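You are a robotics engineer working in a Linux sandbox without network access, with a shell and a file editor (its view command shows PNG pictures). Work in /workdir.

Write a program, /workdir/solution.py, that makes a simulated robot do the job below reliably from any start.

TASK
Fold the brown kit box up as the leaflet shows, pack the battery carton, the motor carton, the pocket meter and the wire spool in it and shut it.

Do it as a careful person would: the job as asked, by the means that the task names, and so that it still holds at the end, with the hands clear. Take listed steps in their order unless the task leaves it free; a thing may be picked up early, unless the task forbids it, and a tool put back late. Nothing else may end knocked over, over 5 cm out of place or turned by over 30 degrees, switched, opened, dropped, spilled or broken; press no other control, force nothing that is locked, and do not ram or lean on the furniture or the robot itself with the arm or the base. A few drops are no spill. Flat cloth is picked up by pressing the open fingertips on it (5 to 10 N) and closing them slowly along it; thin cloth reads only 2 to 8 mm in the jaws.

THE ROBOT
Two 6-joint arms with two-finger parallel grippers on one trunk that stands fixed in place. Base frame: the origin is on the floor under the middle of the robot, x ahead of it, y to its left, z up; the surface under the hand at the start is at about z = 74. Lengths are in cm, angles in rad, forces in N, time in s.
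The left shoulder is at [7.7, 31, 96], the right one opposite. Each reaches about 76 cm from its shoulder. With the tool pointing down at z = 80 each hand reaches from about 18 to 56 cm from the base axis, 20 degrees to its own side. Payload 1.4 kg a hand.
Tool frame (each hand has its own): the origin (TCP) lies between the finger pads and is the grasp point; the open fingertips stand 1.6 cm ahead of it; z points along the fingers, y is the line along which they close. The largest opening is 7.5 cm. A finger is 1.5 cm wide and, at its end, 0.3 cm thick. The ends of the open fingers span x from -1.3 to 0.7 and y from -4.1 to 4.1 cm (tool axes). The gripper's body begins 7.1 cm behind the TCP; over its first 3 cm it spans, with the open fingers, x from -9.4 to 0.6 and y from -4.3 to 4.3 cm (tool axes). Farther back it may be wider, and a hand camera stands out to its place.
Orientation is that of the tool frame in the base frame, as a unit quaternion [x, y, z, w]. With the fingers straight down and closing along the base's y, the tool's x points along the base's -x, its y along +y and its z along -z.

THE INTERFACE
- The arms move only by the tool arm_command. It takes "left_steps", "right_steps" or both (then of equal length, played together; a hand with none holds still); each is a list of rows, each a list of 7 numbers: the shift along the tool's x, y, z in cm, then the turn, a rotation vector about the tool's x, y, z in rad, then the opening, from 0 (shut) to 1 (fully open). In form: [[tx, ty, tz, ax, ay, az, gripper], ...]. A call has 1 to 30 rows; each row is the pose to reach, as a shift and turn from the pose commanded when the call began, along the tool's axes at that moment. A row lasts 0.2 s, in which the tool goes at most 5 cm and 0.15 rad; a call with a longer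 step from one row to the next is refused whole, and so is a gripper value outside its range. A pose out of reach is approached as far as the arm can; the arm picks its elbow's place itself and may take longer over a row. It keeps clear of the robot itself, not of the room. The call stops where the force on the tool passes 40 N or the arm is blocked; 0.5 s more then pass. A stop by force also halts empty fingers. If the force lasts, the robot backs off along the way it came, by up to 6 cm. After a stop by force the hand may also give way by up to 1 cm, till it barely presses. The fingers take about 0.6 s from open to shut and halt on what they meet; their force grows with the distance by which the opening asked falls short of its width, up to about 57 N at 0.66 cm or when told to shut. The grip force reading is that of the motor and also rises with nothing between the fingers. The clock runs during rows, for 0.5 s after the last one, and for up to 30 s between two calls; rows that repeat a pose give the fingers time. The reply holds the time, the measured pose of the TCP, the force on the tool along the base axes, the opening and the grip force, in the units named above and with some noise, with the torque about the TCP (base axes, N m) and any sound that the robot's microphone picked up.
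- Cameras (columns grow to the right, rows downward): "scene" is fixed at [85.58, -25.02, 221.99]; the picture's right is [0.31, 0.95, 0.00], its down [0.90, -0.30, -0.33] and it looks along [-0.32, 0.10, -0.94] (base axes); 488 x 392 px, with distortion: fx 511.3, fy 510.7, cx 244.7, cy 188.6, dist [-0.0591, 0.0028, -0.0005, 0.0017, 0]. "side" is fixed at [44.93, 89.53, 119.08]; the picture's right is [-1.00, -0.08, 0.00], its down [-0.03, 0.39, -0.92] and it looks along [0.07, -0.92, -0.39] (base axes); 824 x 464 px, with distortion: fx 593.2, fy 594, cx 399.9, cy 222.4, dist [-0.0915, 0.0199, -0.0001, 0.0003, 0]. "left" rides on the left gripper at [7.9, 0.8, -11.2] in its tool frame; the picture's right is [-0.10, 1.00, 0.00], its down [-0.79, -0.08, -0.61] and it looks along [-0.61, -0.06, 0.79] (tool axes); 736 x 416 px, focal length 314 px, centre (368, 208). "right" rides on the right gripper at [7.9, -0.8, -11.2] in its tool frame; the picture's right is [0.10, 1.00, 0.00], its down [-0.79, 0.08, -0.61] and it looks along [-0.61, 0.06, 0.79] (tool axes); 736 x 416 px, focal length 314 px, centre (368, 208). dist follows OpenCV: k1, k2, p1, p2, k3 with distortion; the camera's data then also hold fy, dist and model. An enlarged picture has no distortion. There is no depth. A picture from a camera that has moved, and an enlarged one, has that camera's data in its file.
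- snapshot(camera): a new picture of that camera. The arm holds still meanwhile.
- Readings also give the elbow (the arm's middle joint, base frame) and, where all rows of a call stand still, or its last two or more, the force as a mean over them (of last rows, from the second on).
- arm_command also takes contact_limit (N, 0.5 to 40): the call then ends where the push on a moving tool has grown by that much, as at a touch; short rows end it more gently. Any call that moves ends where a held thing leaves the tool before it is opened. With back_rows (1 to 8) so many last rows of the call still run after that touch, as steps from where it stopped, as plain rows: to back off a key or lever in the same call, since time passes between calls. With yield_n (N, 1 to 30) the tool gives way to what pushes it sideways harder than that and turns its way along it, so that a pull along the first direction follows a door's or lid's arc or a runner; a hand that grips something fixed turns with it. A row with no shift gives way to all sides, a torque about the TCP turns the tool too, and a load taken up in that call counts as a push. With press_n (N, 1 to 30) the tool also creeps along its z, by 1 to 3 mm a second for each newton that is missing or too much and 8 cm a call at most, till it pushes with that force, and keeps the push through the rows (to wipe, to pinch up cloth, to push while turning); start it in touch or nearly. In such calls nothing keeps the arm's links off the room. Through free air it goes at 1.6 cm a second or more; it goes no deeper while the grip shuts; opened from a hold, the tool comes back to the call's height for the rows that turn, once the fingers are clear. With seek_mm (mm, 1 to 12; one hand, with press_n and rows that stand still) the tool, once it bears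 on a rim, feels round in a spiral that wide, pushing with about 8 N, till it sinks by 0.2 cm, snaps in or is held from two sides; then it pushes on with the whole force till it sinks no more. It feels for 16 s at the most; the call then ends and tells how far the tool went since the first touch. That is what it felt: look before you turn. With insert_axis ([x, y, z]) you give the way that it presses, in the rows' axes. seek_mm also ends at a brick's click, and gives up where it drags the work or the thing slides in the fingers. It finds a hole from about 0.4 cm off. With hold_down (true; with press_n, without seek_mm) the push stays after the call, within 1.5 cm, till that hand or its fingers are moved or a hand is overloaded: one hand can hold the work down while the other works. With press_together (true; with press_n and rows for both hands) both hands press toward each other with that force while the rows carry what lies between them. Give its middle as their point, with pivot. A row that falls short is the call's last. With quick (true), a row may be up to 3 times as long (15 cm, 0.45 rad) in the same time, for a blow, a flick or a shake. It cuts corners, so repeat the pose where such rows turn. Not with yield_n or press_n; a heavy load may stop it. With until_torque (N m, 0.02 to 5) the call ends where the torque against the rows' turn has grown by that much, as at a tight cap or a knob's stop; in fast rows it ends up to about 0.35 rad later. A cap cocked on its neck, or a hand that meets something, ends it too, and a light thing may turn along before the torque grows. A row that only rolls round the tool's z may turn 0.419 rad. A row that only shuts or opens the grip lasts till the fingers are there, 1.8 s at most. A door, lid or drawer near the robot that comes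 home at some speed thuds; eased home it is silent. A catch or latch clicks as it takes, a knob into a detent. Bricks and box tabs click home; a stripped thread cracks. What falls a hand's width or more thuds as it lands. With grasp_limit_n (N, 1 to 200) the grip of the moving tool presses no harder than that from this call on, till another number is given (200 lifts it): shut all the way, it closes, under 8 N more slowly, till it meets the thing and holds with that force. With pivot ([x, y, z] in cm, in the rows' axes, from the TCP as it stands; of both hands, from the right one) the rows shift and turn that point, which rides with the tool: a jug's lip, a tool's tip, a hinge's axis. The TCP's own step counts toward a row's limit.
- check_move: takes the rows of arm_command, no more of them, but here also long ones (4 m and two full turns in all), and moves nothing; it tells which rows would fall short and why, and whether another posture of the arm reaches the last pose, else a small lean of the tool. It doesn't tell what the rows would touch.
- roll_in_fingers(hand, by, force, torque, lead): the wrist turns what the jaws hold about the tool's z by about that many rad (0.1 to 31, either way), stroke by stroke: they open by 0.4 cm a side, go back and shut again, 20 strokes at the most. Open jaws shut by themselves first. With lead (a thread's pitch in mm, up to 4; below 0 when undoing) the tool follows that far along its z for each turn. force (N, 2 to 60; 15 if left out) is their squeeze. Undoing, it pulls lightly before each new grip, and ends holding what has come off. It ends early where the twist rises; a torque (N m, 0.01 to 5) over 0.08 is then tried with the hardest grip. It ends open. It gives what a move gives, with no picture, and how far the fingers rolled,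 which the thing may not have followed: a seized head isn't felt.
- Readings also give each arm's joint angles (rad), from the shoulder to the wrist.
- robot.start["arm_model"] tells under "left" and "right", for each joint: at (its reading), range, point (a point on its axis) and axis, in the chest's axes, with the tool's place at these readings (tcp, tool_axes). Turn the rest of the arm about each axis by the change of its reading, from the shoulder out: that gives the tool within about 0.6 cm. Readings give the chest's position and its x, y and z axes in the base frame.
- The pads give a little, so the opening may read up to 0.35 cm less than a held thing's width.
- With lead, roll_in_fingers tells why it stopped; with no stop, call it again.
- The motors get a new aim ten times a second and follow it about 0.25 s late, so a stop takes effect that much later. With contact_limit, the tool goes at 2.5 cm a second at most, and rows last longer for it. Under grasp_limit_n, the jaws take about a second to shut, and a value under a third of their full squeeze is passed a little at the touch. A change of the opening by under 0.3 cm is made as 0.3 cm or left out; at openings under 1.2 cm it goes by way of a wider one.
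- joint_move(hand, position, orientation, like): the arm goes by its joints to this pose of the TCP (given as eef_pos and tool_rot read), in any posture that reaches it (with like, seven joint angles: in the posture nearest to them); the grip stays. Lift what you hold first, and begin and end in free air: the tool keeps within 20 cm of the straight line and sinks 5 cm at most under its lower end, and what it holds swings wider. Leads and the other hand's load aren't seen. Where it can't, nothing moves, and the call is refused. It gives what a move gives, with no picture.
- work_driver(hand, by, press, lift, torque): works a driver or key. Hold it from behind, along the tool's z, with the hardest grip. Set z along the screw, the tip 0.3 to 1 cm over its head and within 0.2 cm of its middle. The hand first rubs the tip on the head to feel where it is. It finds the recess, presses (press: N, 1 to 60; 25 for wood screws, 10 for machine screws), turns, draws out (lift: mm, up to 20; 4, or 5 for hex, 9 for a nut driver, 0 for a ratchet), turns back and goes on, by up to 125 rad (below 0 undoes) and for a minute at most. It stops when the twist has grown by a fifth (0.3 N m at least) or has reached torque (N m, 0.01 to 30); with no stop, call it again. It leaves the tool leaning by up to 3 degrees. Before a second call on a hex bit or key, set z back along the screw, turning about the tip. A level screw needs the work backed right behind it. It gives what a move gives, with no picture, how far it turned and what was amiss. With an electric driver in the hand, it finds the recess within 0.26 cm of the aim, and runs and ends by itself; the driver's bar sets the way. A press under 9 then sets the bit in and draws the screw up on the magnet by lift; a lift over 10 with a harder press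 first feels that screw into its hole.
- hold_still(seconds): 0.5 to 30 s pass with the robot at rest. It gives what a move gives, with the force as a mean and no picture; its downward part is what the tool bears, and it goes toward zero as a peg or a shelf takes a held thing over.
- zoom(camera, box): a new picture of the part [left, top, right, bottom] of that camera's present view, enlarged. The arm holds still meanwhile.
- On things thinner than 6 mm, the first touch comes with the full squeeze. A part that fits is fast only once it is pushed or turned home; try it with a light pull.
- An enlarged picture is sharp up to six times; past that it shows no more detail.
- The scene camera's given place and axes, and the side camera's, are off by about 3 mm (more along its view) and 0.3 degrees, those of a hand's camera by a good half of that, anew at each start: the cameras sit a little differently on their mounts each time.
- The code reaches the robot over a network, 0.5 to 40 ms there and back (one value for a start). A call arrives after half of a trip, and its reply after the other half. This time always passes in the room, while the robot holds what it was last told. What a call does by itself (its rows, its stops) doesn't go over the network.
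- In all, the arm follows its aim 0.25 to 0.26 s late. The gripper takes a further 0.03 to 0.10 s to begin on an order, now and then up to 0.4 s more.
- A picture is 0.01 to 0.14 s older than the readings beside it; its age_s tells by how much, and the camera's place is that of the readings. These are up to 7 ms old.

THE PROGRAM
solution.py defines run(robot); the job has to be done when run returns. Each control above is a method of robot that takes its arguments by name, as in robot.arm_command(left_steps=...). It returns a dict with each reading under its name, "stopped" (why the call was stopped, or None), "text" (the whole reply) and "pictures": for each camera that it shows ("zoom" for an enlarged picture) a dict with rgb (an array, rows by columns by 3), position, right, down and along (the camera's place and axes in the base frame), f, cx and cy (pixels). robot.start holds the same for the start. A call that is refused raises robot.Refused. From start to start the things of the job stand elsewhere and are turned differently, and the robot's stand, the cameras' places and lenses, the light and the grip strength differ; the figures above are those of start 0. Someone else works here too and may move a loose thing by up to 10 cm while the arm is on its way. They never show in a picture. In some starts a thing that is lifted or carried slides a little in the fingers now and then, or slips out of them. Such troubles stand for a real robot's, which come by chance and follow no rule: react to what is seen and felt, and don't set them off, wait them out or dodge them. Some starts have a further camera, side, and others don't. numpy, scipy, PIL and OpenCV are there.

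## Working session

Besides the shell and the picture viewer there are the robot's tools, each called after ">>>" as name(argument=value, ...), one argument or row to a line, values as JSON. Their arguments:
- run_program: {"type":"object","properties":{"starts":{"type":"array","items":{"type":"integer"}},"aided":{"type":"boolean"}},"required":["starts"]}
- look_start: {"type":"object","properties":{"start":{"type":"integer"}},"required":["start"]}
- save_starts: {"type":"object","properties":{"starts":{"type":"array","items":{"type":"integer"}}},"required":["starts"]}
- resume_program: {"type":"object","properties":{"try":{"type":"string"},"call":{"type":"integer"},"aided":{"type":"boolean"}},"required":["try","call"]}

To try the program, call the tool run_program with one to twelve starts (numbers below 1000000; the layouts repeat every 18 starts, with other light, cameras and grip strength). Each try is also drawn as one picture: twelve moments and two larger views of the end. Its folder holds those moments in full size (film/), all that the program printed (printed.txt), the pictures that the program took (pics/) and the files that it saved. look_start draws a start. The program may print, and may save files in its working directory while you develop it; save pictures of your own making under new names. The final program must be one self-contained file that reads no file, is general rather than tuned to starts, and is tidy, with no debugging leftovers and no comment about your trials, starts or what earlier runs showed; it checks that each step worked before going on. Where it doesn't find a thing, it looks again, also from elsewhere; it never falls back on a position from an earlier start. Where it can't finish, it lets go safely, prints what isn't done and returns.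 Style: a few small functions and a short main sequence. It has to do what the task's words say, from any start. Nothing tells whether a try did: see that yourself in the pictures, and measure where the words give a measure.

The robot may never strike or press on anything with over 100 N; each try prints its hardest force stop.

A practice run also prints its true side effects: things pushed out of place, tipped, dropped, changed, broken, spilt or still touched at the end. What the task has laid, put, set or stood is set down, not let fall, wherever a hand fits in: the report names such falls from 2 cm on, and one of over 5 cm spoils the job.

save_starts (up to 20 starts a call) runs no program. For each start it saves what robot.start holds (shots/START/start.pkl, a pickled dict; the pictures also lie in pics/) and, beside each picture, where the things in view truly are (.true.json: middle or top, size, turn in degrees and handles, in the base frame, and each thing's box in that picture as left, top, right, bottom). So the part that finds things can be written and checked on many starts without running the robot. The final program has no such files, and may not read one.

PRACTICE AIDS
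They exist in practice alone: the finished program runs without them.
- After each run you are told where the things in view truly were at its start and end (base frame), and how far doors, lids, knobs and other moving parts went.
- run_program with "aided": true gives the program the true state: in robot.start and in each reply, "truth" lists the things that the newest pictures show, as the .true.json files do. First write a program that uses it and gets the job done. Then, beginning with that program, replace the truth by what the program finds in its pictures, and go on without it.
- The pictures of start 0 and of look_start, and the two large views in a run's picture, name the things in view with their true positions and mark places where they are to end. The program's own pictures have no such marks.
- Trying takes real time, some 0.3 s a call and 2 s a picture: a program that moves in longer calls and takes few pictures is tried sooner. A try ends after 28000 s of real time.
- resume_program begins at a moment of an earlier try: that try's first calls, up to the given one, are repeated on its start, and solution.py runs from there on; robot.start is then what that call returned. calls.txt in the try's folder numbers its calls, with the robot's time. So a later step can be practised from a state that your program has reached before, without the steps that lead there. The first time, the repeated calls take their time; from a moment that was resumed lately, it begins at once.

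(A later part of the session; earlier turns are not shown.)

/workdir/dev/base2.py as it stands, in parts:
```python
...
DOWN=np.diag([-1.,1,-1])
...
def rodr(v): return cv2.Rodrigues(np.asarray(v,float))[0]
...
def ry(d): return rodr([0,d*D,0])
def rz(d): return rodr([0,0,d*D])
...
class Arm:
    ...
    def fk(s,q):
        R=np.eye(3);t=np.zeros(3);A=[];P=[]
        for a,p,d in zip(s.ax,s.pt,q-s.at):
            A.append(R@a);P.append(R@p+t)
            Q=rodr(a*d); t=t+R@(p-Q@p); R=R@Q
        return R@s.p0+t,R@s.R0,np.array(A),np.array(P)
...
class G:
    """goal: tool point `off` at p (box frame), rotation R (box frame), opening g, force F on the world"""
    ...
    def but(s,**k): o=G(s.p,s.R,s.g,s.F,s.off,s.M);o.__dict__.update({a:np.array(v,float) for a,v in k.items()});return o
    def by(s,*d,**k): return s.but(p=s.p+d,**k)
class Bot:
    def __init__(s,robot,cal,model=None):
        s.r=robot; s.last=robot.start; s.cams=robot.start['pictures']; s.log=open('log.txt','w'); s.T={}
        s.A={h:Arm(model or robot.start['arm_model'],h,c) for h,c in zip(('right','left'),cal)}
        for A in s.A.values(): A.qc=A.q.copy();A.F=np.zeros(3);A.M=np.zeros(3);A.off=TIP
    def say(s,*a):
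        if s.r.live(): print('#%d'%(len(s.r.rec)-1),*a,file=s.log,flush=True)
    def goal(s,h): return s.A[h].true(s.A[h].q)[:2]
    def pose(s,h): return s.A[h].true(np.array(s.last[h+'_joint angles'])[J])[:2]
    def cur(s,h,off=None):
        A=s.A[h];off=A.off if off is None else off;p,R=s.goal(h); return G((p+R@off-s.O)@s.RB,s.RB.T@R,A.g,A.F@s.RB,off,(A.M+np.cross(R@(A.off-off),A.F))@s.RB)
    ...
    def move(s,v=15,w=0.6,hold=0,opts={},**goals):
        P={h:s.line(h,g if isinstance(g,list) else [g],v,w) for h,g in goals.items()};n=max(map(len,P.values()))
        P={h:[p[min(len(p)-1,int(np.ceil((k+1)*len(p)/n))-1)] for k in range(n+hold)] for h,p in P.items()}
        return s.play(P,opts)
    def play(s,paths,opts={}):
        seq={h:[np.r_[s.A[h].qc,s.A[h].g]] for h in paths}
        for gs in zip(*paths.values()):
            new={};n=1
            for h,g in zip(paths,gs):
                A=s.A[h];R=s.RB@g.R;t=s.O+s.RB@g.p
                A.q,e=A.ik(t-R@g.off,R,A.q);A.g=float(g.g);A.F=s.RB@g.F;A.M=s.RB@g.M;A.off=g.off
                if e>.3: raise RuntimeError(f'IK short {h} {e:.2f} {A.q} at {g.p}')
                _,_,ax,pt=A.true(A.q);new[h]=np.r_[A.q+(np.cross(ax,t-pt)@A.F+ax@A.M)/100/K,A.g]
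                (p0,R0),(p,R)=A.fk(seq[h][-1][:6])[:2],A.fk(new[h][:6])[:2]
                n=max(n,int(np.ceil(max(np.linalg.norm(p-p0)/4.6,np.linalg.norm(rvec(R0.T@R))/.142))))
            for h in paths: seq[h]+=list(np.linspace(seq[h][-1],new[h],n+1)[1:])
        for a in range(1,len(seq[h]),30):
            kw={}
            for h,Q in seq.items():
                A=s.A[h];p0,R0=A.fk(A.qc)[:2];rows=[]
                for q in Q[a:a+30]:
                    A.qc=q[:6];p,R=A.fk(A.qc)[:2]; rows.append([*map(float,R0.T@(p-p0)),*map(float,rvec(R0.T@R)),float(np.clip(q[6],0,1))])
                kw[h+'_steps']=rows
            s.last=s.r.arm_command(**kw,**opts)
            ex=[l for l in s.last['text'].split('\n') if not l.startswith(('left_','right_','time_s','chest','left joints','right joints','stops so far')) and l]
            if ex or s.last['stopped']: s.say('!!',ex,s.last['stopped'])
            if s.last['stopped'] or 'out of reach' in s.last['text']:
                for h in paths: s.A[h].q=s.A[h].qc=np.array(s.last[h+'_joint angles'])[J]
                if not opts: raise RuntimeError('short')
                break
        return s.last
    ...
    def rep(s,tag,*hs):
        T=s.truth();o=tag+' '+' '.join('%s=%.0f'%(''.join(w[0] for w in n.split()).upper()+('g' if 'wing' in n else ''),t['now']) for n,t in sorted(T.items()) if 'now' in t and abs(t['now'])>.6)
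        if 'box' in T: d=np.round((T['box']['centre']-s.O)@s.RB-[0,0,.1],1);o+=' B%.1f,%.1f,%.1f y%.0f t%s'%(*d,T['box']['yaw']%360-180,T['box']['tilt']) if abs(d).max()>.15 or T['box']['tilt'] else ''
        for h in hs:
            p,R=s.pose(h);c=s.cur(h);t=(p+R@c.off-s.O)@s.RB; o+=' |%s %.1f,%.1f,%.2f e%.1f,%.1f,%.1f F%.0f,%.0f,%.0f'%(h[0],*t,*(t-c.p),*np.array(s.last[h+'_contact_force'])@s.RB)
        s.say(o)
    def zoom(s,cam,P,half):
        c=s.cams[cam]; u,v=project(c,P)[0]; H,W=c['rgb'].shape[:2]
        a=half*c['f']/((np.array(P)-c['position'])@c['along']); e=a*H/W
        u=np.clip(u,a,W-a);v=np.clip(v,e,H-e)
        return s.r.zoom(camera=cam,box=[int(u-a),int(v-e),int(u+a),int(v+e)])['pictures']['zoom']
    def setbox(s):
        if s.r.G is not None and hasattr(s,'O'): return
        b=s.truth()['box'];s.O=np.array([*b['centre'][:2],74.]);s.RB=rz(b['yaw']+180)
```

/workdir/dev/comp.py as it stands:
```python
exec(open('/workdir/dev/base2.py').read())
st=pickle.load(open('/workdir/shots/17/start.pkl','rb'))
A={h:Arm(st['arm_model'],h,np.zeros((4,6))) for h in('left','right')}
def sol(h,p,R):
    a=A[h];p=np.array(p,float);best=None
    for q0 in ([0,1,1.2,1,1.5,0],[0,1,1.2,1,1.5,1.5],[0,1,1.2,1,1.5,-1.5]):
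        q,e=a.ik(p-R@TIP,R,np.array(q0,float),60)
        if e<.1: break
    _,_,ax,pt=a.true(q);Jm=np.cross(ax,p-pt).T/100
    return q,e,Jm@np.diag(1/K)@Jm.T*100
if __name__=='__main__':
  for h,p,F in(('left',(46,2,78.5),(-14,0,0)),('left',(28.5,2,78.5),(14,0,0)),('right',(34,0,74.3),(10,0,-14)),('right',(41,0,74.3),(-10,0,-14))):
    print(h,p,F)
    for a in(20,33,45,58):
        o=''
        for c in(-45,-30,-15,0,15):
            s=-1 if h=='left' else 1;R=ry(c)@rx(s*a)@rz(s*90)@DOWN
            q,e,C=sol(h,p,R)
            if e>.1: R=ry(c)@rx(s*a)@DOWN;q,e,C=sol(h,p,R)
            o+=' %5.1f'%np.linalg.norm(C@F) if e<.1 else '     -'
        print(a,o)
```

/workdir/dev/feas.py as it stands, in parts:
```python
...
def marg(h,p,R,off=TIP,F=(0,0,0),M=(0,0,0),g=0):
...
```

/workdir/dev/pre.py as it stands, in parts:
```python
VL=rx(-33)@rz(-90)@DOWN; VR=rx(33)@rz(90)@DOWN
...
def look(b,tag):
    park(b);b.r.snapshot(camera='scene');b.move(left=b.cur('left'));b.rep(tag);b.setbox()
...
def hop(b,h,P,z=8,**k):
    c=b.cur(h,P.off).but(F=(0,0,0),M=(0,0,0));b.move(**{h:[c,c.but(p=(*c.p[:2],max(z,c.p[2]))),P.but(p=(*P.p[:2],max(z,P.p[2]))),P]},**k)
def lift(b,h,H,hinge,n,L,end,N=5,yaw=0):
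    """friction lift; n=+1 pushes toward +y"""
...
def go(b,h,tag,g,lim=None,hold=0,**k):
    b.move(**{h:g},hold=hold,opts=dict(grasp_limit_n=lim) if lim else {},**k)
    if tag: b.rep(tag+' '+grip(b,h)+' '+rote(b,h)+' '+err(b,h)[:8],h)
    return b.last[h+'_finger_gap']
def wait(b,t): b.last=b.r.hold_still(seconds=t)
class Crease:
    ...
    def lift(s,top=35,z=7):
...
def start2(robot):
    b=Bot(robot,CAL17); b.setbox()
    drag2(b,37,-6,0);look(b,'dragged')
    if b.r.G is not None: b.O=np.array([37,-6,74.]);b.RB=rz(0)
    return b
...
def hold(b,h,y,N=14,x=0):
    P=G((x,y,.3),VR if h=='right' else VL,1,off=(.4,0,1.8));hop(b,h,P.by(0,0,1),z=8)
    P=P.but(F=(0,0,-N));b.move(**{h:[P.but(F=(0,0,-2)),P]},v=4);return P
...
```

View /workdir/tmp/a.png

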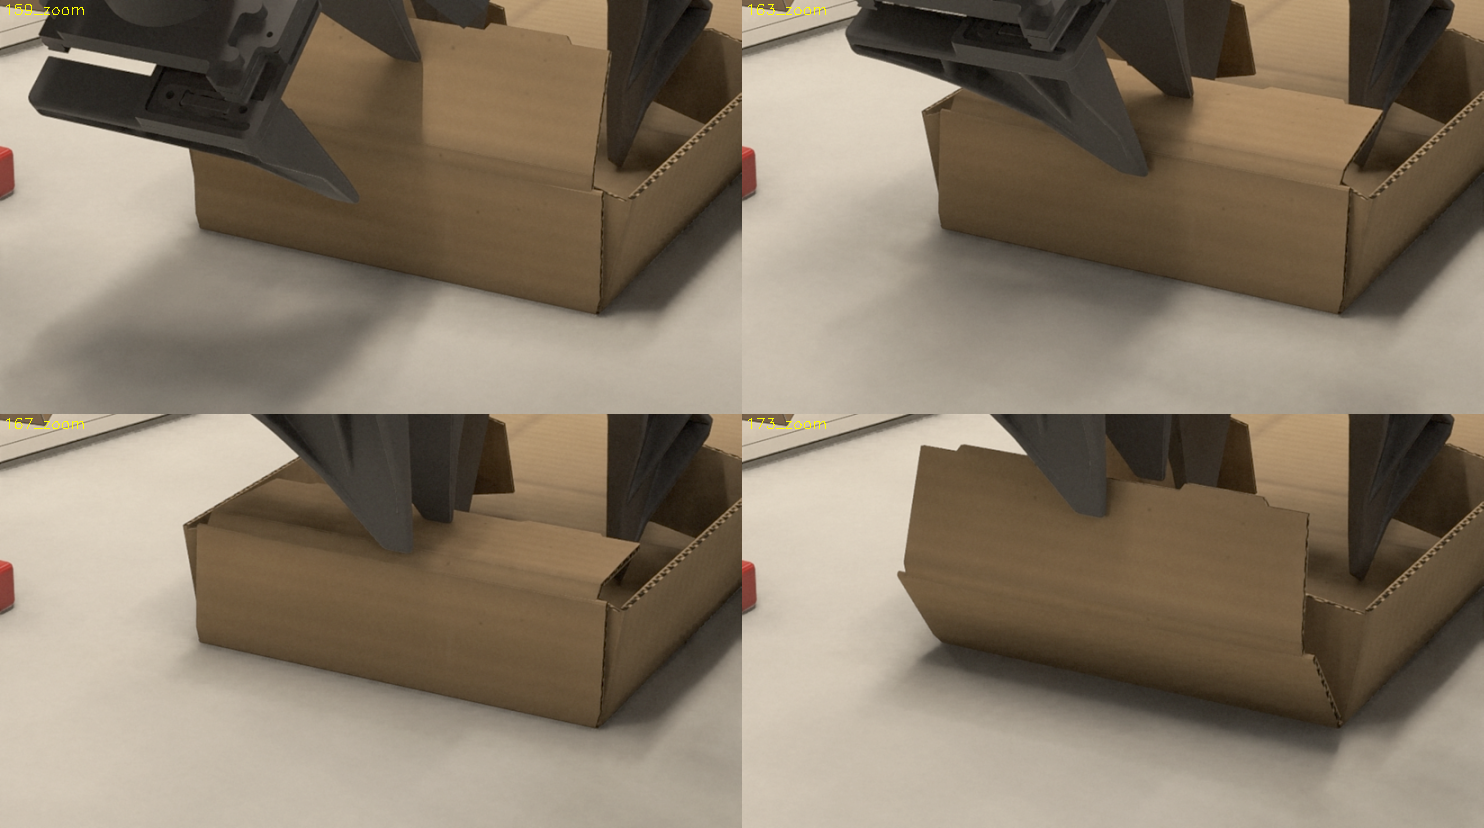

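```bash
cd /workdir; cat >> dev/pre.py <<'E'
def side(b,sx,top=160):
    h='right';c=Crease(b,h,(sx*8.85,-4 if sx>0 else 6),sx*X,4.5,rz(90)@DOWN,X,0 if sx>0 else .85);c.lift(z=3 if sx>0 else 7)
    b.move(right=b.cur(h).by(0,0,4,F=(0,0,0)));b.setbox()
    u=lambda t:np.array([sx*np.cos(t*D),0,np.sin(t*D)]);O=np.array([sx*8.65,-4,.14]);gap=6
    def at(t,k=1,out=0):
        M=28+.26*t
        if t<=90: p=O+4.8*u(t)+.14*sx*X-1.15*Z;F=-sx*X*min(11,M/4.8/np.sin(t*D))+Z*max(0,60-t)/20
        else: p=O+3.65*u(t)+.2*u(t-90);F=M/3.65*(u(t+90)-.25*u(t)*min(1,(t-90)/20))
        return G(p+out*u(t-90),VR,gap/7.5,F*k,(.3,np.sign(VR[0,1])*sx*gap/2,1.8))
    P=at(18,0);hop(b,h,P.by(sx*1,0,.5),z=4);H=hold(b,'left',5,20,-sx*1)
    b.move(right=[P.by(sx*.6,0,0),at(18,.3)],v=4);b.rep('touch',h)
    for ts in((22,28,35),(45,55),(70,85),(100,115),(130,145),(top,)):
        gs=[at(t) for t in ts];b.move(right=gs,left=H.but(F=H.F-.55*gs[-1].F[0]*X),v=4);b.rep('s%d'%ts[-1],h)
    wait(b,4);b.rep('w',h)
    b.move(right=[at(140,.5),at(120,.2),at(100,0),at(91,0,1.5),at(91,0,1.5).by(0,0,3)],left=H,v=5);b.rep('rel')
    b.move(left=[H.but(F=0*X),H.by(0,3,8,F=0*X)])
def sides2(b):
    hop(b,'left',G((-3,33,12),VL))
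    for sx in(1,-1): side(b,sx);hop(b,'left',G((-3,33,12),VL));b.setbox()
E
cat > dev/j1.py <<'E'
def main(robot):
    b=start2(robot);sides2(b);look(b,'sides');b.zoom('side',b.O,18)
E
./mk j1 17 040 7
```

```text
L finger [32. -5. 86.  1.] R finger [30. -7. 86.  1.]
arm-arm min 0.7 at call 45; calls under: [31 44 45]
plateL min 6.6 at call 50; calls under: []
plateR min 2.2 at call 35; calls under: []
tableL min -4.4 at call 50; calls under: [21 22 23 24 25 26 27 28 30 31 45 46]
tableR min -5.9 at call 13; calls under: [ 2  3 11 12 13 14 15 17 27 28 30 35]
```

```bash
cd /workdir; sed -i "s/O=np.array(\[sx\*8.65,-4,.14\])/O=np.array([sx*8.65,-5.5,.14])/; s/H=hold(b,'left',5,20,-sx\*1)/H=hold(b,'left',6.5,20,-sx*1)/" dev/pre.py; ./mk j1 17 040 7
```

```text
L finger [32. -3. 86.  1.] R finger [30. -9. 86.  1.]
arm-arm min 3.3 at call 45; calls under: []
plateL min 6.5 at call 50; calls under: []
plateR min 2.2 at call 35; calls under: []
tableL min -4.1 at call 50; calls under: [21 22 23 24 25 26 27 28 30 31 45 46]
tableR min -5.9 at call 13; calls under: [ 2  3 11 12 13 14 15 17 27 28 30 35]
```

>>> resume_program(
  try="040_start17",
  call=7,
  aided=true,
)

```text
start 17: the program ran to its end; ended at 54 s after 19 calls; force stops 1, the hardest at 40 N; side effects: kit box left side is still touched; picture: runs/049_start17/film.png
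truly, at the start (base frame, cm): brown kit box middle [40.8, 5.0, 74.1], turned -178.0 degrees; battery carton middle [63.6, 24.4, 74.8], turned -121.0 degrees; brown kit box inside top [40.9, 4.9, 74.3], turned -178.0 degrees; motor carton middle [29.4, 28.1, 75.1], turned -89.0 degrees; pocket meter middle [60.7, 7.6, 75.0], turned 176.0 degrees; wire spool middle [37.8, 31.6, 75.0], turned 59.0 degrees; brown kit box right back ear middle [30.1, -6.8, 74.1], turned to 0.0 degrees (shut 90.0, open 0.0); brown kit box right side middle [29.8, 4.7, 74.1], turned to 0.0 degrees (shut 90.0, open 0.0); brown kit box right front ear middle [29.5, 16.5, 74.1], turned to -0.0 degrees (shut 90.0, open 0.0); brown kit box inner wall middle [40.4, 22.0, 74.1], turned to 0.0 degrees (shut 90.0, open 0.0); brown kit box wall top middle [40.5, 19.3, 74.1], turned to -0.0 degrees (shut 90.0, open 0.0); brown kit box front wall middle [40.5, 16.6, 74.1], turned to -0.0 degrees (shut 90.0, open 0.0); brown kit box back wall middle [41.2, -6.5, 74.1], turned to -0.0 degrees (shut 90.0, open 0.0); brown kit box right lid wing middle [31.4, -18.2, 74.1], turned to 0.0 degrees (shut 90.0, open 0.0); brown kit box lid middle [41.5, -17.6, 74.1], turned to 0.0 degrees (shut 90.0, open 0.0); brown kit box left front ear middle [51.6, 17.1, 74.1], turned to -0.0 degrees (shut 90.0, open 0.0)
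truly, at the end (base frame, cm): brown kit box middle [35.3, 0.3, 74.2], turned 154.0 degrees; battery carton middle [63.6, 24.4, 74.8], turned -121.0 degrees; brown kit box inside top [35.2, 0.2, 74.3], turned 154.0 degrees; motor carton middle [29.4, 28.1, 75.1], turned -89.0 degrees; pocket meter middle [60.7, 7.6, 75.0], turned 176.0 degrees; wire spool middle [37.8, 31.6, 75.0], turned 59.0 degrees; brown kit box left back ear middle [39.7, -14.8, 75.4], turned to 0.3 degrees (shut 90.0, open 0.0); brown kit box front wall middle [40.4, 10.7, 74.2], turned to 0.5 degrees (shut 90.0, open 0.0); brown kit box left side middle [44.9, -4.4, 75.4], turned to 31.1 degrees (shut 90.0, open 0.0); brown kit box wall top middle [41.6, 13.1, 74.2], turned to 0.0 degrees (shut 90.0, open 0.0); brown kit box inner wall middle [42.8, 15.6, 74.2], turned to -0.0 degrees (shut 90.0, open 0.0); brown kit box right side middle [25.3, 5.2, 74.2], turned to 0.5 degrees (shut 90.0, open 0.0); brown kit box back wall middle [30.1, -10.1, 74.2], turned to 0.0 degrees (shut 90.0, open 0.0); brown kit box right front ear middle [30.5, 15.7, 74.2], turned to 0.6 degrees (shut 90.0, open 0.0); brown kit box left front ear middle [50.0, 6.1, 75.4], turned to 0.0 degrees (shut 90.0, open 0.0); brown kit box left lid wing middle [34.1, -24.7, 74.2], turned to 0.2 degrees (shut 90.0, open 0.0)
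truly, parts that move: brown kit box right back ear turns from 90 (shut) to 0 (open) degrees: 0 at the start, 0 to 0.3 on the way, 0.3 at the end; brown kit box right side turns from 90 (shut) to 0 (open) degrees: 0 at the start, 0 to 0.5 on the way, 0.5 at the end; brown kit box right front ear turns from 90 (shut) to 0 (open) degrees: -0 at the start, -0 to 0.6 on the way, 0.6 at the end; brown kit box inner wall turns from 90 (shut) to 0 (open) degrees: 0 at the start, 0 to 0 on the way, -0 at the end; brown kit box wall top turns from 90 (shut) to 0 (open) degrees: -0 at the start, -0 to -0 on the way, 0 at the end; brown kit box front wall turns from 90 (shut) to 0 (open) degrees: -0 at the start, -0 to 0.5 on the way, 0.5 at the end; brown kit box back wall turns from 90 (shut) to 0 (open) degrees: -0 at the start, -0 to 0.2 on the way, 0 at the end; brown kit box right lid wing turns from 90 (shut) to 0 (open) degrees: 0 at the start, 0 to 0.2 on the way, 0.2 at the end
ERR short
```

```bash
cd /workdir; ./L
```

```text
/workdir/runs/049_start17
#7 dragged  B-2.6,-7.2,-0.0 y-1 t0
#12 close gap4.62 f6.6 r0.2,-0.3,0.2 err 5.9  LS=2 |r 9.0,-3.9,0.07 e0.2,0.1,-0.2 F-0,-0,15
#14 f20 gap4.49 f15.4 r0.1,0.0,0.2 err 9.2  LS=24 |r 8.9,-4.0,0.08 e0.1,0.0,-0.2 F1,2,21
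#15 top gap4.46 f15.1 r-0.2,-0.1,-0.2 err 9.0  LS=40 |r 9.0,-4.2,0.17 e0.2,-0.2,-0.1 F-3,-0,18
#17 open gap5.45 f0.1 r-0.3,-0.8,0.4 err 2.8  LS=18 |r 9.1,-4.0,0.13 e0.3,-0.0,-0.1 F-3,-1,8
#22 touch LS=19 |r 13.2,-5.5,0.52 e-0.2,0.0,0.0 F11,1,-2
#23 s35 LS=29 B-1.0,0.8,-0.0 y-8 t0 |r 10.6,-6.3,1.10 e-2.1,-0.8,-0.6 F9,-2,0
#24 s55 LS=36 B-1.7,1.4,-0.0 y-14 t0 |r 8.8,-6.9,1.58 e-2.8,-1.4,-1.3 F12,-2,1
#25 s85 LS=51 B-2.5,2.2,-0.0 y-22 t0 |r 6.1,-7.2,2.31 e-3.1,-1.7,-1.5 F10,-3,1
#26 !! ['stopped in row 3 (left hand): the force on the tool passed its limit at 40 N (the readings are from after the stop); the commanded pose is now the measured one'] stopped in row 3 (left hand): the force on the tool passed its limit at 40 N (the readings are from after the stop); the commanded pose is now the measured one
ERR short
```

```bash
cd /workdir; python3 - <<'E'
s=open('dev/pre.py').read()
s=s[:s.index('def side(b,sx')]+'''def fold2(s,top=35,k=0):
    b,h,jaw,L=s.b,s.h,s.jaw,s.L;tilt=5+k*(top-10)
    for n in range(3):
        gap=go(b,h,'shut',[jaw(0,L+.9,22),jaw(0,L-.5,22,0,0)],20,8 if n else 3)
        if gap<L-1.6: break
        gap=go(b,h,'f47',[jaw(25,gap,18,20,0),jaw(45,gap,14,25,0)],w=.4);wait(b,3)
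        go(b,h,'open',[jaw(45,gap,10),jaw(45,L+.9,8),jaw(0,L+.9,8)])
    go(b,h,'',[jaw(0,gap,10,0,gap+1),jaw(0,gap+1,10,tilt=tilt)])
    go(b,h,'grip',[jaw(0,gap+1,16,tilt=tilt),jaw(0,.3,16,30,0,tilt=tilt)],200,3)
    go(b,h,'twist',jaw(top,.3,12,50,0,tilt=tilt),w=.4);wait(b,3)
    go(b,h,'back',[jaw(0,.3,8,15,0,tilt=tilt),jaw(0,1.5,3,tilt=tilt),jaw(0,1.5,0,tilt=tilt).by(0,0,.5)])
    a=5.4;out=s.out;u=lambda t:out*np.cos(t*D)+Z*np.sin(t*D);I=-a*out+.14*Z
    def at(t,k=1):
        T=3.7*u(t)+.14*u(t-90)-I;f=np.arctan2(T[2],T@out)/D;gap=min(7.5,max(np.linalg.norm(T),(4.8*u(t)+.14*u(t-90)-I)@u(f)))
        F=k*min(28+.26*t,.95*max(t-75,0))/3.7*u(t+90);Fl=out*(F@out)
        return jaw(f,gap,0,a=a+.2,tilt=tilt).but(F=F-.6*Fl-Z*(8+k*min(6,(165-t)/5)),M=np.cross(T,F))
    go(b,h,'wide',[jaw(0,g,0,a=(g-1.5)*.93,tilt=tilt).by(0,0,.5) for g in(3,4.5,6,7.5)]+[jaw(0,7.5,2,a=a+.2,tilt=tilt),jaw(0,7.5,14,a=a+.2,tilt=tilt)],v=4)
    for ts in((85,95,105),(115,125,135),(143,150),(156,162)): go(b,h,'o%d'%ts[-1],[at(t) for t in ts for _ in(0,1)])
    wait(b,4);b.rep('w',h)
    go(b,h,'rel',[at(t,k) for t,k in((150,.7),(135,.5),(120,.3),(105,.1),(90,0),(80,0))]+[at(80,0).but(F=0*X).by(*(.5*out+.3*Z)),jaw(10,7.5,0,a=4,tilt=tilt).by(0,0,6)])
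def sides2(b):
    hop(b,'left',G((-3,33,12),VL))
    for sx in(1,-1):
        k=0.1 if sx>0 else .85;c=Crease(b,'right',(sx*8.85,-4 if sx>0 else 6),sx*X,4.5,rz(90)@DOWN,X,k);c.lift(z=3 if sx>0 else 7);fold2(c,k=k);b.setbox()
'''
open('dev/pre.py','w').write(s)
E
./mk j1 17 040 7
```

```text
L finger [34. 24. 97.  1.] R wrist [34.  9. 97.  3.]
arm-arm min 10.8 at call 31; calls under: []
plateL min 11.4 at call 53; calls under: []
plateR min 2.2 at call 33; calls under: []
tableL min 14.4 at call 8; calls under: []
tableR min -6.8 at call 49; calls under: [ 2  3 11 12 13 14 15 17 18 19 20 21]
```

>>> resume_program(
  try="040_start17",
  call=7,
  aided=true,
)

```text
start 17: the program ran to its end; ended at 85 s after 27 calls; force stops 0; side effects: kit box left side is still touched; picture: runs/050_start17/film.png
truly, at the start (base frame, cm): brown kit box middle [40.8, 5.0, 74.1], turned -178.0 degrees; battery carton middle [63.6, 24.4, 74.8], turned -121.0 degrees; brown kit box inside top [40.9, 4.9, 74.3], turned -178.0 degrees; motor carton middle [29.4, 28.1, 75.1], turned -89.0 degrees; pocket meter middle [60.7, 7.6, 75.0], turned 176.0 degrees; wire spool middle [37.8, 31.6, 75.0], turned 59.0 degrees; brown kit box right back ear middle [30.1, -6.8, 74.1], turned to 0.0 degrees (shut 90.0, open 0.0); brown kit box right side middle [29.8, 4.7, 74.1], turned to 0.0 degrees (shut 90.0, open 0.0); brown kit box right front ear middle [29.5, 16.5, 74.1], turned to -0.0 degrees (shut 90.0, open 0.0); brown kit box inner wall middle [40.4, 22.0, 74.1], turned to 0.0 degrees (shut 90.0, open 0.0); brown kit box wall top middle [40.5, 19.3, 74.1], turned to -0.0 degrees (shut 90.0, open 0.0); brown kit box front wall middle [40.5, 16.6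, 74.1], turned to -0.0 degrees (shut 90.0, open 0.0); brown kit box back wall middle [41.2, -6.5, 74.1], turned to -0.0 degrees (shut 90.0, open 0.0); brown kit box right lid wing middle [31.4, -18.2, 74.1], turned to 0.0 degrees (shut 90.0, open 0.0); brown kit box lid middle [41.5, -17.6, 74.1], turned to 0.0 degrees (shut 90.0, open 0.0); brown kit box left front ear middle [51.6, 17.1, 74.1], turned to -0.0 degrees (shut 90.0, open 0.0)
truly, at the end (base frame, cm): brown kit box middle [36.6, -2.2, 74.1], turned 179.0 degrees; battery carton middle [63.6, 24.4, 74.8], turned -121.0 degrees; brown kit box inside top [36.5, -2.4, 74.3], turned 179.0 degrees; motor carton middle [29.4, 28.1, 75.1], turned -89.0 degrees; pocket meter middle [60.7, 7.6, 75.0], turned 176.0 degrees; wire spool middle [37.8, 31.6, 75.0], turned 59.0 degrees; brown kit box left side middle [44.8, -2.3, 76.5], turned to 98.8 degrees (shut 90.0, open 0.0); brown kit box left back ear middle [44.7, -13.8, 76.5], turned to -0.1 degrees (shut 90.0, open 0.0); brown kit box back wall middle [36.4, -13.8, 74.1], turned to 0.0 degrees (shut 90.0, open 0.0); brown kit box left front ear middle [45.0, 9.4, 76.5], turned to -0.1 degrees (shut 90.0, open 0.0); brown kit box front wall middle [36.7, 9.4, 74.2], turned to 0.1 degrees (shut 90.0, open 0.0); brown kit box right side middle [25.5, -2.1, 74.2], turned to 0.2 degrees (shut 90.0, open 0.0); brown kit box right back ear middle [25.4, -13.6, 74.2], turned to 0.9 degrees (shut 90.0, open 0.0); brown kit box left lid wing middle [46.3, -25.3, 74.2], turned to 0.2 degrees (shut 90.0, open 0.0); brown kit box lid middle [36.3, -24.8, 74.2], turned to -0.0 degrees (shut 90.0, open 0.0); brown kit box wall top middle [36.7, 12.1, 74.2], turned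 to -0.0 degrees (shut 90.0, open 0.0)
truly, parts that move: brown kit box right back ear turns from 90 (shut) to 0 (open) degrees: 0 at the start, 0 to 0.9 on the way, 0.9 at the end; brown kit box right side turns from 90 (shut) to 0 (open) degrees: 0 at the start, 0 to 0.2 on the way, 0.2 at the end; brown kit box right front ear turns from 90 (shut) to 0 (open) degrees: -0 at the start, -0 to -0 on the way, -0 at the end; brown kit box inner wall turns from 90 (shut) to 0 (open) degrees: 0 at the start, 0 to 0 on the way, -0 at the end; brown kit box wall top turns from 90 (shut) to 0 (open) degrees: -0 at the start, -0 to -0 on the way, -0 at the end; brown kit box front wall turns from 90 (shut) to 0 (open) degrees: -0 at the start, -0 to 0.4 on the way, 0.1 at the end; brown kit box back wall turns from 90 (shut) to 0 (open) degrees: -0 at the start, -0 to 1 on the way, 0 at the end; brown kit box right lid wing turns from 90 (shut) to 0 (open) degrees: 0 at the start, 0 to 0.2 on the way, 0.2 at the end
ERR short
```

```bash
cd /workdir; ./L
```

```text
/workdir/runs/050_start17
#7 dragged  B-2.6,-7.2,-0.0 y-1 t0
#12 close gap4.62 f1.1 r0.5,-0.5,0.2 err 6.0  LS=2 |r 9.0,-3.8,0.09 e0.2,0.2,-0.2 F2,1,15
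#14 f20 gap4.46 f15.7 r0.1,0.1,0.1 err 9.4  LS=24 |r 9.0,-4.1,0.13 e0.1,-0.1,-0.1 F-1,0,22
#15 top gap4.42 f15.2 r-0.3,-0.6,-0.2 err 9.3  LS=39 |r 9.0,-4.2,0.20 e0.1,-0.2,-0.1 F-3,-0,18
#17 open gap5.41 f0.1 r-0.1,-0.8,0.1 err 2.8  LS=18 |r 9.2,-4.0,0.20 e0.3,-0.0,-0.1 F1,0,8
#18 shut gap4.42 f16.0 r0.4,-1.1,0.3 err 7.7  LS=15 |r 9.2,-3.8,0.06 e0.4,0.2,-0.2 F-2,-2,21
#19 f47 gap4.26 f15.1 r-0.2,-0.1,0.2 err 7.7  LS=60 |r 8.9,-4.0,0.24 e0.1,0.0,-0.0 F-3,-2,14
#21 open gap5.45 f0.0 r-0.1,-0.5,0.2 err 2.8  LS=30 |r 9.1,-3.9,0.18 e0.2,0.1,-0.1 F-10,-4,8
#22 shut gap4.03 f16.4 r0.3,-0.2,-0.2 err 7.6  LS=31 |r 9.1,-4.0,0.01 e0.2,0.0,-0.3 F-3,-0,21
#23 f47 gap3.66 f14.4 r-0.0,0.2,-0.2 err 7.8  LS=79 |r 8.9,-4.0,0.28 e0.0,-0.0,-0.0 F-1,2,12
#25 open gap5.45 f0.1 r-0.2,-0.1,0.1 err 2.7  LS=42 |r 9.0,-3.9,0.15 e0.1,0.1,-0.1 F9,5,8
#26 shut gap1.58 f4.9 r-0.2,2.1,0.2 err 7.2  LS=69 |r 7.8,-4.0,0.00 e-1.1,0.0,-0.3 F-3,0,21
#28 grip gap0.20 f54.4 r0.3,-0.3,0.6 err 5.2  LS=90 |r 8.9,-3.9,0.07 e0.0,0.1,-0.2 F1,-0,16
#29 twist gap0.26 f54.0 r0.0,1.7,0.8 err 5.4  BW=1 LS=120 RBE=1 B0.1,0.1,0.2 y-1 t1 |r 8.9,-4.0,0.27 e0.0,-0.0,-0.0 F5,5,13
#31 back gap1.49 f0.2 r-0.1,0.2,0.1 err 0.3  LS=72 B-0.3,0.1,0.1 y-1 t0 |r 8.7,-4.0,0.60 e-0.2,-0.0,-0.2 F-8,-6,0
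#32 wide gap7.49 f0.1 r-0.4,0.2,0.1 err 3.8  LS=68 RBE=1 B-0.3,0.1,-0.0 y-1 t0 |r 3.2,-4.1,0.09 e-0.1,-0.1,-0.2 F-3,-4,13
#33 o105 gap6.11 f0.0 r-0.7,0.6,-0.1 err 10.0 LS=99 RBE=1 B-0.4,0.1,-0.0 y-1 t0 |r 3.2,-4.4,0.13 e-0.1,-0.4,-0.2 F4,0,14
#34 !! ['stopped in row 6 (right hand): the arm was blocked (hand on something outside); the commanded pose is now the measured one'] stopped in row 6 (right hand): the arm was blocked (hand on something outside); the commanded pose is now the measured one
ERR short
```

```bash
cd /workdir; python3 - <<'E'
s=open('dev/pre.py').read()
s=s.replace("T=3.7*u(t)+.14*u(t-90)-I;","r=4.1-(t-90)/110;T=r*u(t)+.14*u(t-90)-I;")
s=s.replace("/3.7*u(t+90);Fl=out*(F@out)","/r*(u(t+90)-.3*u(t))")
s=s.replace(".but(F=F-.6*Fl-Z*(8+k*min(6,(165-t)/5)),M=np.cross(T,F))",".but(F=-Z*(8+k*min(17,(t-70)/2.5))+k*(X-out),M=np.cross(T,F))")
s=s.replace("[at(t) for t in ts for _ in(0,1)]","[at(t) for t in ts]")
open('dev/pre.py','w').write(s)
E
./mk j1 17 050 32
```

```text
L finger [34. 24. 97.  1.] R wrist [34.  9. 97.  3.]
arm-arm min 10.8 at call 31; calls under: []
plateL min 11.4 at call 53; calls under: []
plateR min 2.2 at call 33; calls under: []
tableL min 14.4 at call 8; calls under: []
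tableR min -6.5 at call 48; calls under: [ 2  3 11 12 13 14 15 17 18 19 20 21]
```

>>> resume_program(
  try="050_start17",
  call=32,
  aided=true,
)

```text
start 17: the program ran to its end; ended at 85 s after 2 calls; force stops 0; side effects: kit box left side is still touched; picture: runs/051_start17/film.png
truly, at the start (base frame, cm): brown kit box middle [40.8, 5.0, 74.1], turned -178.0 degrees; battery carton middle [63.6, 24.4, 74.8], turned -121.0 degrees; brown kit box inside top [40.9, 4.9, 74.3], turned -178.0 degrees; motor carton middle [29.4, 28.1, 75.1], turned -89.0 degrees; pocket meter middle [60.7, 7.6, 75.0], turned 176.0 degrees; wire spool middle [37.8, 31.6, 75.0], turned 59.0 degrees; brown kit box right back ear middle [30.1, -6.8, 74.1], turned to 0.0 degrees (shut 90.0, open 0.0); brown kit box right side middle [29.8, 4.7, 74.1], turned to 0.0 degrees (shut 90.0, open 0.0); brown kit box right front ear middle [29.5, 16.5, 74.1], turned to -0.0 degrees (shut 90.0, open 0.0); brown kit box inner wall middle [40.4, 22.0, 74.1], turned to 0.0 degrees (shut 90.0, open 0.0); brown kit box wall top middle [40.5, 19.3, 74.1], turned to -0.0 degrees (shut 90.0, open 0.0); brown kit box front wall middle [40.5, 16.6, 74.1], turned to -0.0 degrees (shut 90.0, open 0.0); brown kit box back wall middle [41.2, -6.5, 74.1], turned to -0.0 degrees (shut 90.0, open 0.0); brown kit box right lid wing middle [31.4, -18.2, 74.1], turned to 0.0 degrees (shut 90.0, open 0.0); brown kit box lid middle [41.5, -17.6, 74.1], turned to 0.0 degrees (shut 90.0, open 0.0); brown kit box left front ear middle [51.6, 17.1, 74.1], turned to -0.0 degrees (shut 90.0, open 0.0)
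truly, at the end (base frame, cm): brown kit box middle [36.2, -2.2, 74.1], turned 180.0 degrees; battery carton middle [63.6, 24.4, 74.8], turned -121.0 degrees; brown kit box inside top [36.2, -2.4, 74.3], turned 180.0 degrees; motor carton middle [29.4, 28.1, 75.1], turned -89.0 degrees; pocket meter middle [60.7, 7.6, 75.0], turned 176.0 degrees; wire spool middle [37.8, 31.6, 75.0], turned 59.0 degrees; brown kit box left side middle [44.8, -2.2, 76.6], turned to 92.4 degrees (shut 90.0, open 0.0); brown kit box left back ear middle [44.7, -13.8, 76.5], turned to -0.1 degrees (shut 90.0, open 0.0); brown kit box back wall middle [36.2, -13.8, 74.1], turned to 0.0 degrees (shut 90.0, open 0.0); brown kit box left front ear middle [44.9, 9.5, 76.6], turned to -0.0 degrees (shut 90.0, open 0.0); brown kit box front wall middle [36.3, 9.4, 74.2], turned to 0.1 degrees (shut 90.0, open 0.0); brown kit box right side middle [25.2, -2.1, 74.2], turned to 0.2 degrees (shut 90.0, open 0.0); brown kit box left lid wing middle [46.1, -25.2, 74.2], turned to 0.2 degrees (shut 90.0, open 0.0); brown kit box right back ear middle [25.1, -13.6, 74.2], turned to 0.9 degrees (shut 90.0, open 0.0); brown kit box lid middle [36.1, -24.8, 74.2], turned to -0.0 degrees (shut 90.0, open 0.0); brown kit box wall top middle [36.3, 12.1, 74.2], turned to -0.0 degrees (shut 90.0, open 0.0)
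truly, parts that move: brown kit box right back ear turns from 90 (shut) to 0 (open) degrees: 0 at the start, 0 to 0.9 on the way, 0.9 at the end; brown kit box right side turns from 90 (shut) to 0 (open) degrees: 0 at the start, 0 to 0.2 on the way, 0.2 at the end; brown kit box right front ear turns from 90 (shut) to 0 (open) degrees: -0 at the start, -0 to -0 on the way, -0 at the end; brown kit box inner wall turns from 90 (shut) to 0 (open) degrees: 0 at the start, 0 to 0 on the way, -0 at the end; brown kit box wall top turns from 90 (shut) to 0 (open) degrees: -0 at the start, -0 to -0 on the way, -0 at the end; brown kit box front wall turns from 90 (shut) to 0 (open) degrees: -0 at the start, -0 to 0.4 on the way, 0.1 at the end; brown kit box back wall turns from 90 (shut) to 0 (open) degrees: -0 at the start, -0 to 1 on the way, 0 at the end; brown kit box right lid wing turns from 90 (shut) to 0 (open) degrees: 0 at the start, 0 to 0.2 on the way, 0.2 at the end
ERR short
```

```bash
cd /workdir; ./L
```

```text
/workdir/runs/051_start17
#32 wide gap7.49 f0.1 r-0.4,0.2,0.1 err 3.8  LS=68 RBE=1 B-0.3,0.1,-0.0 y-1 t0 |r 3.2,-4.1,0.09 e-0.1,-0.1,-0.2 F-3,-4,13
#33 o105 gap6.14 f0.1 r-0.5,1.3,-0.4 err 11.6 LS=100 RBE=1 B-0.4,0.1,-0.0 y-1 t0 |r 3.1,-4.5,-0.04 e-0.2,-0.5,-0.3 F3,-0,19
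#34 !! ['stopped in row 3 (right hand): the arm was blocked (hand on something outside); the commanded pose is now the measured one'] stopped in row 3 (right hand): the arm was blocked (hand on something outside); the commanded pose is now the measured one
ERR short
```

```bash
cd /workdir; python3 - <<'E'
s=open('dev/base2.py').read()
s=s.replace("for a in range(1,len(seq[h]),30):","far=max(np.linalg.norm(s.A[h].fk(s.A[h].q)[0]-s.A[h].fk(seq[h][-1][:6])[0]) for h in seq);N=s.chunk\n        for a in range(1,len(seq[h]),N):").replace("for q in Q[a:a+30]:","for q in Q[a:a+N]:").replace("class Bot:\n","class Bot:\n    chunk=30\n")
open('dev/base2.py','w').write(s)
s=open('dev/pre.py').read()
s=s.replace("    for ts in((85,95,105),(115,125,135),(143,150),(156,162)):","    b.chunk=2\n    for ts in((85,95,105),(115,125,135),(143,150),(156,162)):").replace("jaw(10,7.5,0,a=4,tilt=tilt).by(0,0,6)])","jaw(10,7.5,0,a=4,tilt=tilt).by(0,0,6)]);b.chunk=30")
s=s.replace("8+k*min(17,(t-70)/2.5)","8+k*min(15,(t-70)/3)")
open('dev/pre.py','w').write(s)
E
./mk j1 17 050 32
```

```text
L finger [34. 24. 97.  1.] R wrist [34.  9. 97.  3.]
arm-arm min 10.8 at call 41; calls under: []
plateL min 11.4 at call 73; calls under: []
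plateR min 2.2 at call 43; calls under: []
tableL min 14.4 at call 8; calls under: []
tableR min -5.9 at call 13; calls under: [ 2  3 11 12 13 14 15 17 18 19 20 21]
```

>>> resume_program(
  try="050_start17",
  call=32,
  aided=true,
)

```text
start 17: the program ran to its end; ended at 88 s after 6 calls; force stops 0; side effects: kit box left side is still touched; picture: runs/052_start17/film.png
truly, at the start (base frame, cm): brown kit box middle [40.8, 5.0, 74.1], turned -178.0 degrees; battery carton middle [63.6, 24.4, 74.8], turned -121.0 degrees; brown kit box inside top [40.9, 4.9, 74.3], turned -178.0 degrees; motor carton middle [29.4, 28.1, 75.1], turned -89.0 degrees; pocket meter middle [60.7, 7.6, 75.0], turned 176.0 degrees; wire spool middle [37.8, 31.6, 75.0], turned 59.0 degrees; brown kit box right back ear middle [30.1, -6.8, 74.1], turned to 0.0 degrees (shut 90.0, open 0.0); brown kit box right side middle [29.8, 4.7, 74.1], turned to 0.0 degrees (shut 90.0, open 0.0); brown kit box right front ear middle [29.5, 16.5, 74.1], turned to -0.0 degrees (shut 90.0, open 0.0); brown kit box inner wall middle [40.4, 22.0, 74.1], turned to 0.0 degrees (shut 90.0, open 0.0); brown kit box wall top middle [40.5, 19.3, 74.1], turned to -0.0 degrees (shut 90.0, open 0.0); brown kit box front wall middle [40.5, 16.6, 74.1], turned to -0.0 degrees (shut 90.0, open 0.0); brown kit box back wall middle [41.2, -6.5, 74.1], turned to -0.0 degrees (shut 90.0, open 0.0); brown kit box right lid wing middle [31.4, -18.2, 74.1], turned to 0.0 degrees (shut 90.0, open 0.0); brown kit box lid middle [41.5, -17.6, 74.1], turned to 0.0 degrees (shut 90.0, open 0.0); brown kit box left front ear middle [51.6, 17.1, 74.1], turned to -0.0 degrees (shut 90.0,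 open 0.0)
truly, at the end (base frame, cm): brown kit box middle [36.2, -2.2, 74.1], turned 179.0 degrees; battery carton middle [63.6, 24.4, 74.8], turned -121.0 degrees; brown kit box inside top [36.2, -2.4, 74.3], turned 179.0 degrees; motor carton middle [29.4, 28.1, 75.1], turned -89.0 degrees; pocket meter middle [60.7, 7.6, 75.0], turned 176.0 degrees; wire spool middle [37.8, 31.6, 75.0], turned 59.0 degrees; brown kit box left side middle [45.0, -2.3, 76.6], turned to 86.6 degrees (shut 90.0, open 0.0); brown kit box left back ear middle [44.9, -13.8, 76.5], turned to -0.1 degrees (shut 90.0, open 0.0); brown kit box back wall middle [36.1, -13.8, 74.1], turned to 0.0 degrees (shut 90.0, open 0.0); brown kit box left front ear middle [45.1, 9.5, 76.5], turned to 0.0 degrees (shut 90.0, open 0.0); brown kit box front wall middle [36.4, 9.4, 74.2], turned to 0.2 degrees (shut 90.0, open 0.0); brown kit box right side middle [25.2, -2.1, 74.2], turned to 0.3 degrees (shut 90.0, open 0.0); brown kit box left lid wing middle [46.1, -25.2, 74.2], turned to 0.2 degrees (shut 90.0, open 0.0); brown kit box right back ear middle [25.1, -13.6, 74.2], turned to 0.9 degrees (shut 90.0, open 0.0); brown kit box lid middle [36.0, -24.8, 74.2], turned to -0.0 degrees (shut 90.0, open 0.0); brown kit box wall top middle [36.4, 12.1, 74.2], turned to -0.0 degrees (shut 90.0, open 0.0)
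truly, parts that move: brown kit box right back ear turns from 90 (shut) to 0 (open) degrees: 0 at the start, 0 to 0.9 on the way, 0.9 at the end; brown kit box right side turns from 90 (shut) to 0 (open) degrees: 0 at the start, 0 to 0.3 on the way, 0.3 at the end; brown kit box right front ear turns from 90 (shut) to 0 (open) degrees: -0 at the start, -0 to -0 on the way, -0 at the end; brown kit box inner wall turns from 90 (shut) to 0 (open) degrees: 0 at the start, 0 to 0 on the way, 0 at the end; brown kit box wall top turns from 90 (shut) to 0 (open) degrees: -0 at the start, -0 to -0 on the way, -0 at the end; brown kit box front wall turns from 90 (shut) to 0 (open) degrees: -0 at the start, -0 to 0.4 on the way, 0.2 at the end; brown kit box back wall turns from 90 (shut) to 0 (open) degrees: -0 at the start, -0 to 0.2 on the way, 0 at the end; brown kit box right lid wing turns from 90 (shut) to 0 (open) degrees: 0 at the start, 0 to 0 on the way, 0 at the end
ERR short
```

```bash
cd /workdir; ./L
```

```text
/workdir/runs/052_start17
#32 wide gap7.49 f0.1 r-0.4,0.2,0.1 err 3.8  LS=68 RBE=1 B-0.3,0.1,-0.0 y-1 t0 |r 3.2,-4.1,0.09 e-0.1,-0.1,-0.2 F-3,-4,13
#36 o105 gap6.20 f0.1 r-0.4,0.1,-0.3 err 10.6 LS=96 RBE=1 B-0.5,0.1,-0.0 y-1 t0 |r 3.4,-4.5,0.10 e0.1,-0.5,-0.2 F3,1,16
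#38 !! ['stopped in row 1 (right hand): the arm was blocked (hand on something outside); the commanded pose is now the measured one'] stopped in row 1 (right hand): the arm was blocked (hand on something outside); the commanded pose is now the measured one
ERR short
```

```bash
cd /workdir; cat > tmp/t2.py <<'E'
exec(open('/workdir/dev/feas.py').read().split("if __name__")[0])
X,Y,Z=np.eye(3)
def path(h,sx,y,tilt,x0=38,y0=-4,a=5.4,yaw=90):
    out=sx*X;ax=np.cross(out,Z);u=lambda t:out*np.cos(t*D)+Z*np.sin(t*D);I=-a*out+.14*Z;o=[]
    R0=rz(yaw)@DOWN
    for t in(100,115,130,145,160):
        r=4.1-(t-90)/110;T=r*u(t)+.14*u(t-90)-I;f=np.arctan2(T[2],T@out)/D;gap=min(7.5,max(np.linalg.norm(T),(4.8*u(t)+.14*u(t-90)-I)@u(f)))
        F=min(28+.26*t,.95*max(t-78,0))/r*(u(t+90)-.3*u(t));lat=abs(F[0]);Ni=max(3,(lat+.35*F[2])/.85+2)
        R=rodr(ax*f*D)@R0@ry(-tilt);W=F*[0,0,1]-Ni*Z-out*max(0,lat-.45*Ni)
        o.append(marg(h,np.array([x0+sx*(8.65-a),y0+y,74.28]),R,np.array([.4,-np.sign(R0[:,1]@out)*gap/2,1.8]),W,np.cross(T,F),gap/7.5))
    if any(v is None for v in o): return None
    o=np.array(o);return 'm%2.0f p%2.0f l%2.0f '%(o[:,0].min(),min(99,o[:,2].min()),o[:,3].min())+str(o[:,4].round(1))
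for sx in(1,-1):
  for h,yaw in(('right',90),('left',-90)):
    for y in(-6,0,6):
      for tilt in(5,20,35):
        r=path(h,sx,y,tilt,yaw=yaw)
        if r: print(sx,h,y,tilt,r)
E
python3 tmp/t2.py
```

```text
Traceback (most recent call last):
  File "/workdir/tmp/t2.py", line 1, in <module>
    exec(open('/workdir/dev/feas.py').read().split("if __name__")[0])
    ~~~~^^^^^^^^^^^^^^^^^^^^^^^^^^^^^^^^^^^^^^^^^^^^^^^^^^^^^^^^^^^^^
  File "<string>", line 1
    exec(open('/workdir/dev/comp.py').read().split("
                                                   ^
SyntaxError: unterminated string literal (detected at line 1)
```

```bash
cd /workdir; sed -i '1s/.*/exec(open("\/workdir\/dev\/feas.py").read().split("\\nif __name__")[0])/' tmp/t2.py; python3 tmp/t2.py
```

```text
1 right -6 5 m41 p 5 l 3 [ 6.  10.  13.1 14.8 13. ]
1 right -6 20 m30 p 3 l 3 [ 7.4 12.3 16.1 18.1 15.9]
1 right -6 35 m24 p 2 l 3 [ 8.1 13.5 17.7 19.9 17.6]
1 right 0 5 m53 p 5 l 3 [ 5.9  9.9 12.9 14.6 13.1]
1 right 0 20 m40 p 4 l 3 [ 7.4 12.2 15.8 17.9 16.2]
1 right 0 35 m31 p 3 l 3 [ 8.4 13.9 18.1 20.4 18.7]
1 right 6 5 m58 p 5 l 3 [ 6.1 10.  13.  14.8 13.6]
1 right 6 20 m52 p 4 l 3 [ 7.5 12.2 15.8 17.9 16.8]
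1 right 6 35 m41 p 3 l 3 [ 8.7 14.2 18.4 20.8 19.7]
1 left -6 5 m47 p 4 l 3 [ 6.5 10.6 13.7 15.5 14.7]
1 left -6 20 m58 p 4 l 3 [ 7.8 12.7 16.3 18.5 17.8]
1 left -6 35 m57 p 3 l 3 [ 9.2 14.8 19.1 21.6 21.1]
1 left 0 5 m57 p 5 l 3 [ 6.2 10.1 13.2 14.9 13.8]
1 left 0 20 m57 p 4 l 3 [ 7.5 12.3 15.9 18.  17. ]
1 left 0 35 m45 p 3 l 3 [ 8.8 14.4 18.6 21.  20. ]
1 left 6 5 m58 p 5 l 3 [ 6.   9.9 12.9 14.6 13.2]
1 left 6 20 m44 p 4 l 3 [ 7.4 12.2 15.8 17.8 16.4]
1 left 6 35 m35 p 3 l 3 [ 8.5 14.  18.2 20.5 19. ]
-1 right -6 20 m 8 p12 l 3 [3.7 6.8 9.2 9.9 6.7]
-1 right -6 35 m18 p12 l 3 [3.4 6.2 8.4 9.2 7. ]
-1 right 0 20 m 6 p12 l 3 [3.7 6.7 9.  9.7 7.2]
-1 right 0 35 m22 p12 l 3 [3.4 6.1 8.2 9.  7.7]
-1 right 6 35 m24 p12 l 3 [3.7 6.4 8.5 9.3 8.9]
-1 left -6 35 m22 p11 l 3 [ 4.5  7.3  9.5 10.6 11.1]
-1 left 0 35 m25 p12 l 3 [3.9 6.5 8.7 9.6 9.4]
-1 left 6 20 m 4 p12 l 3 [3.7 6.7 9.  9.7 7.5]
-1 left 6 35 m23 p12 l 3 [3.5 6.1 8.3 9.  8. ]
```

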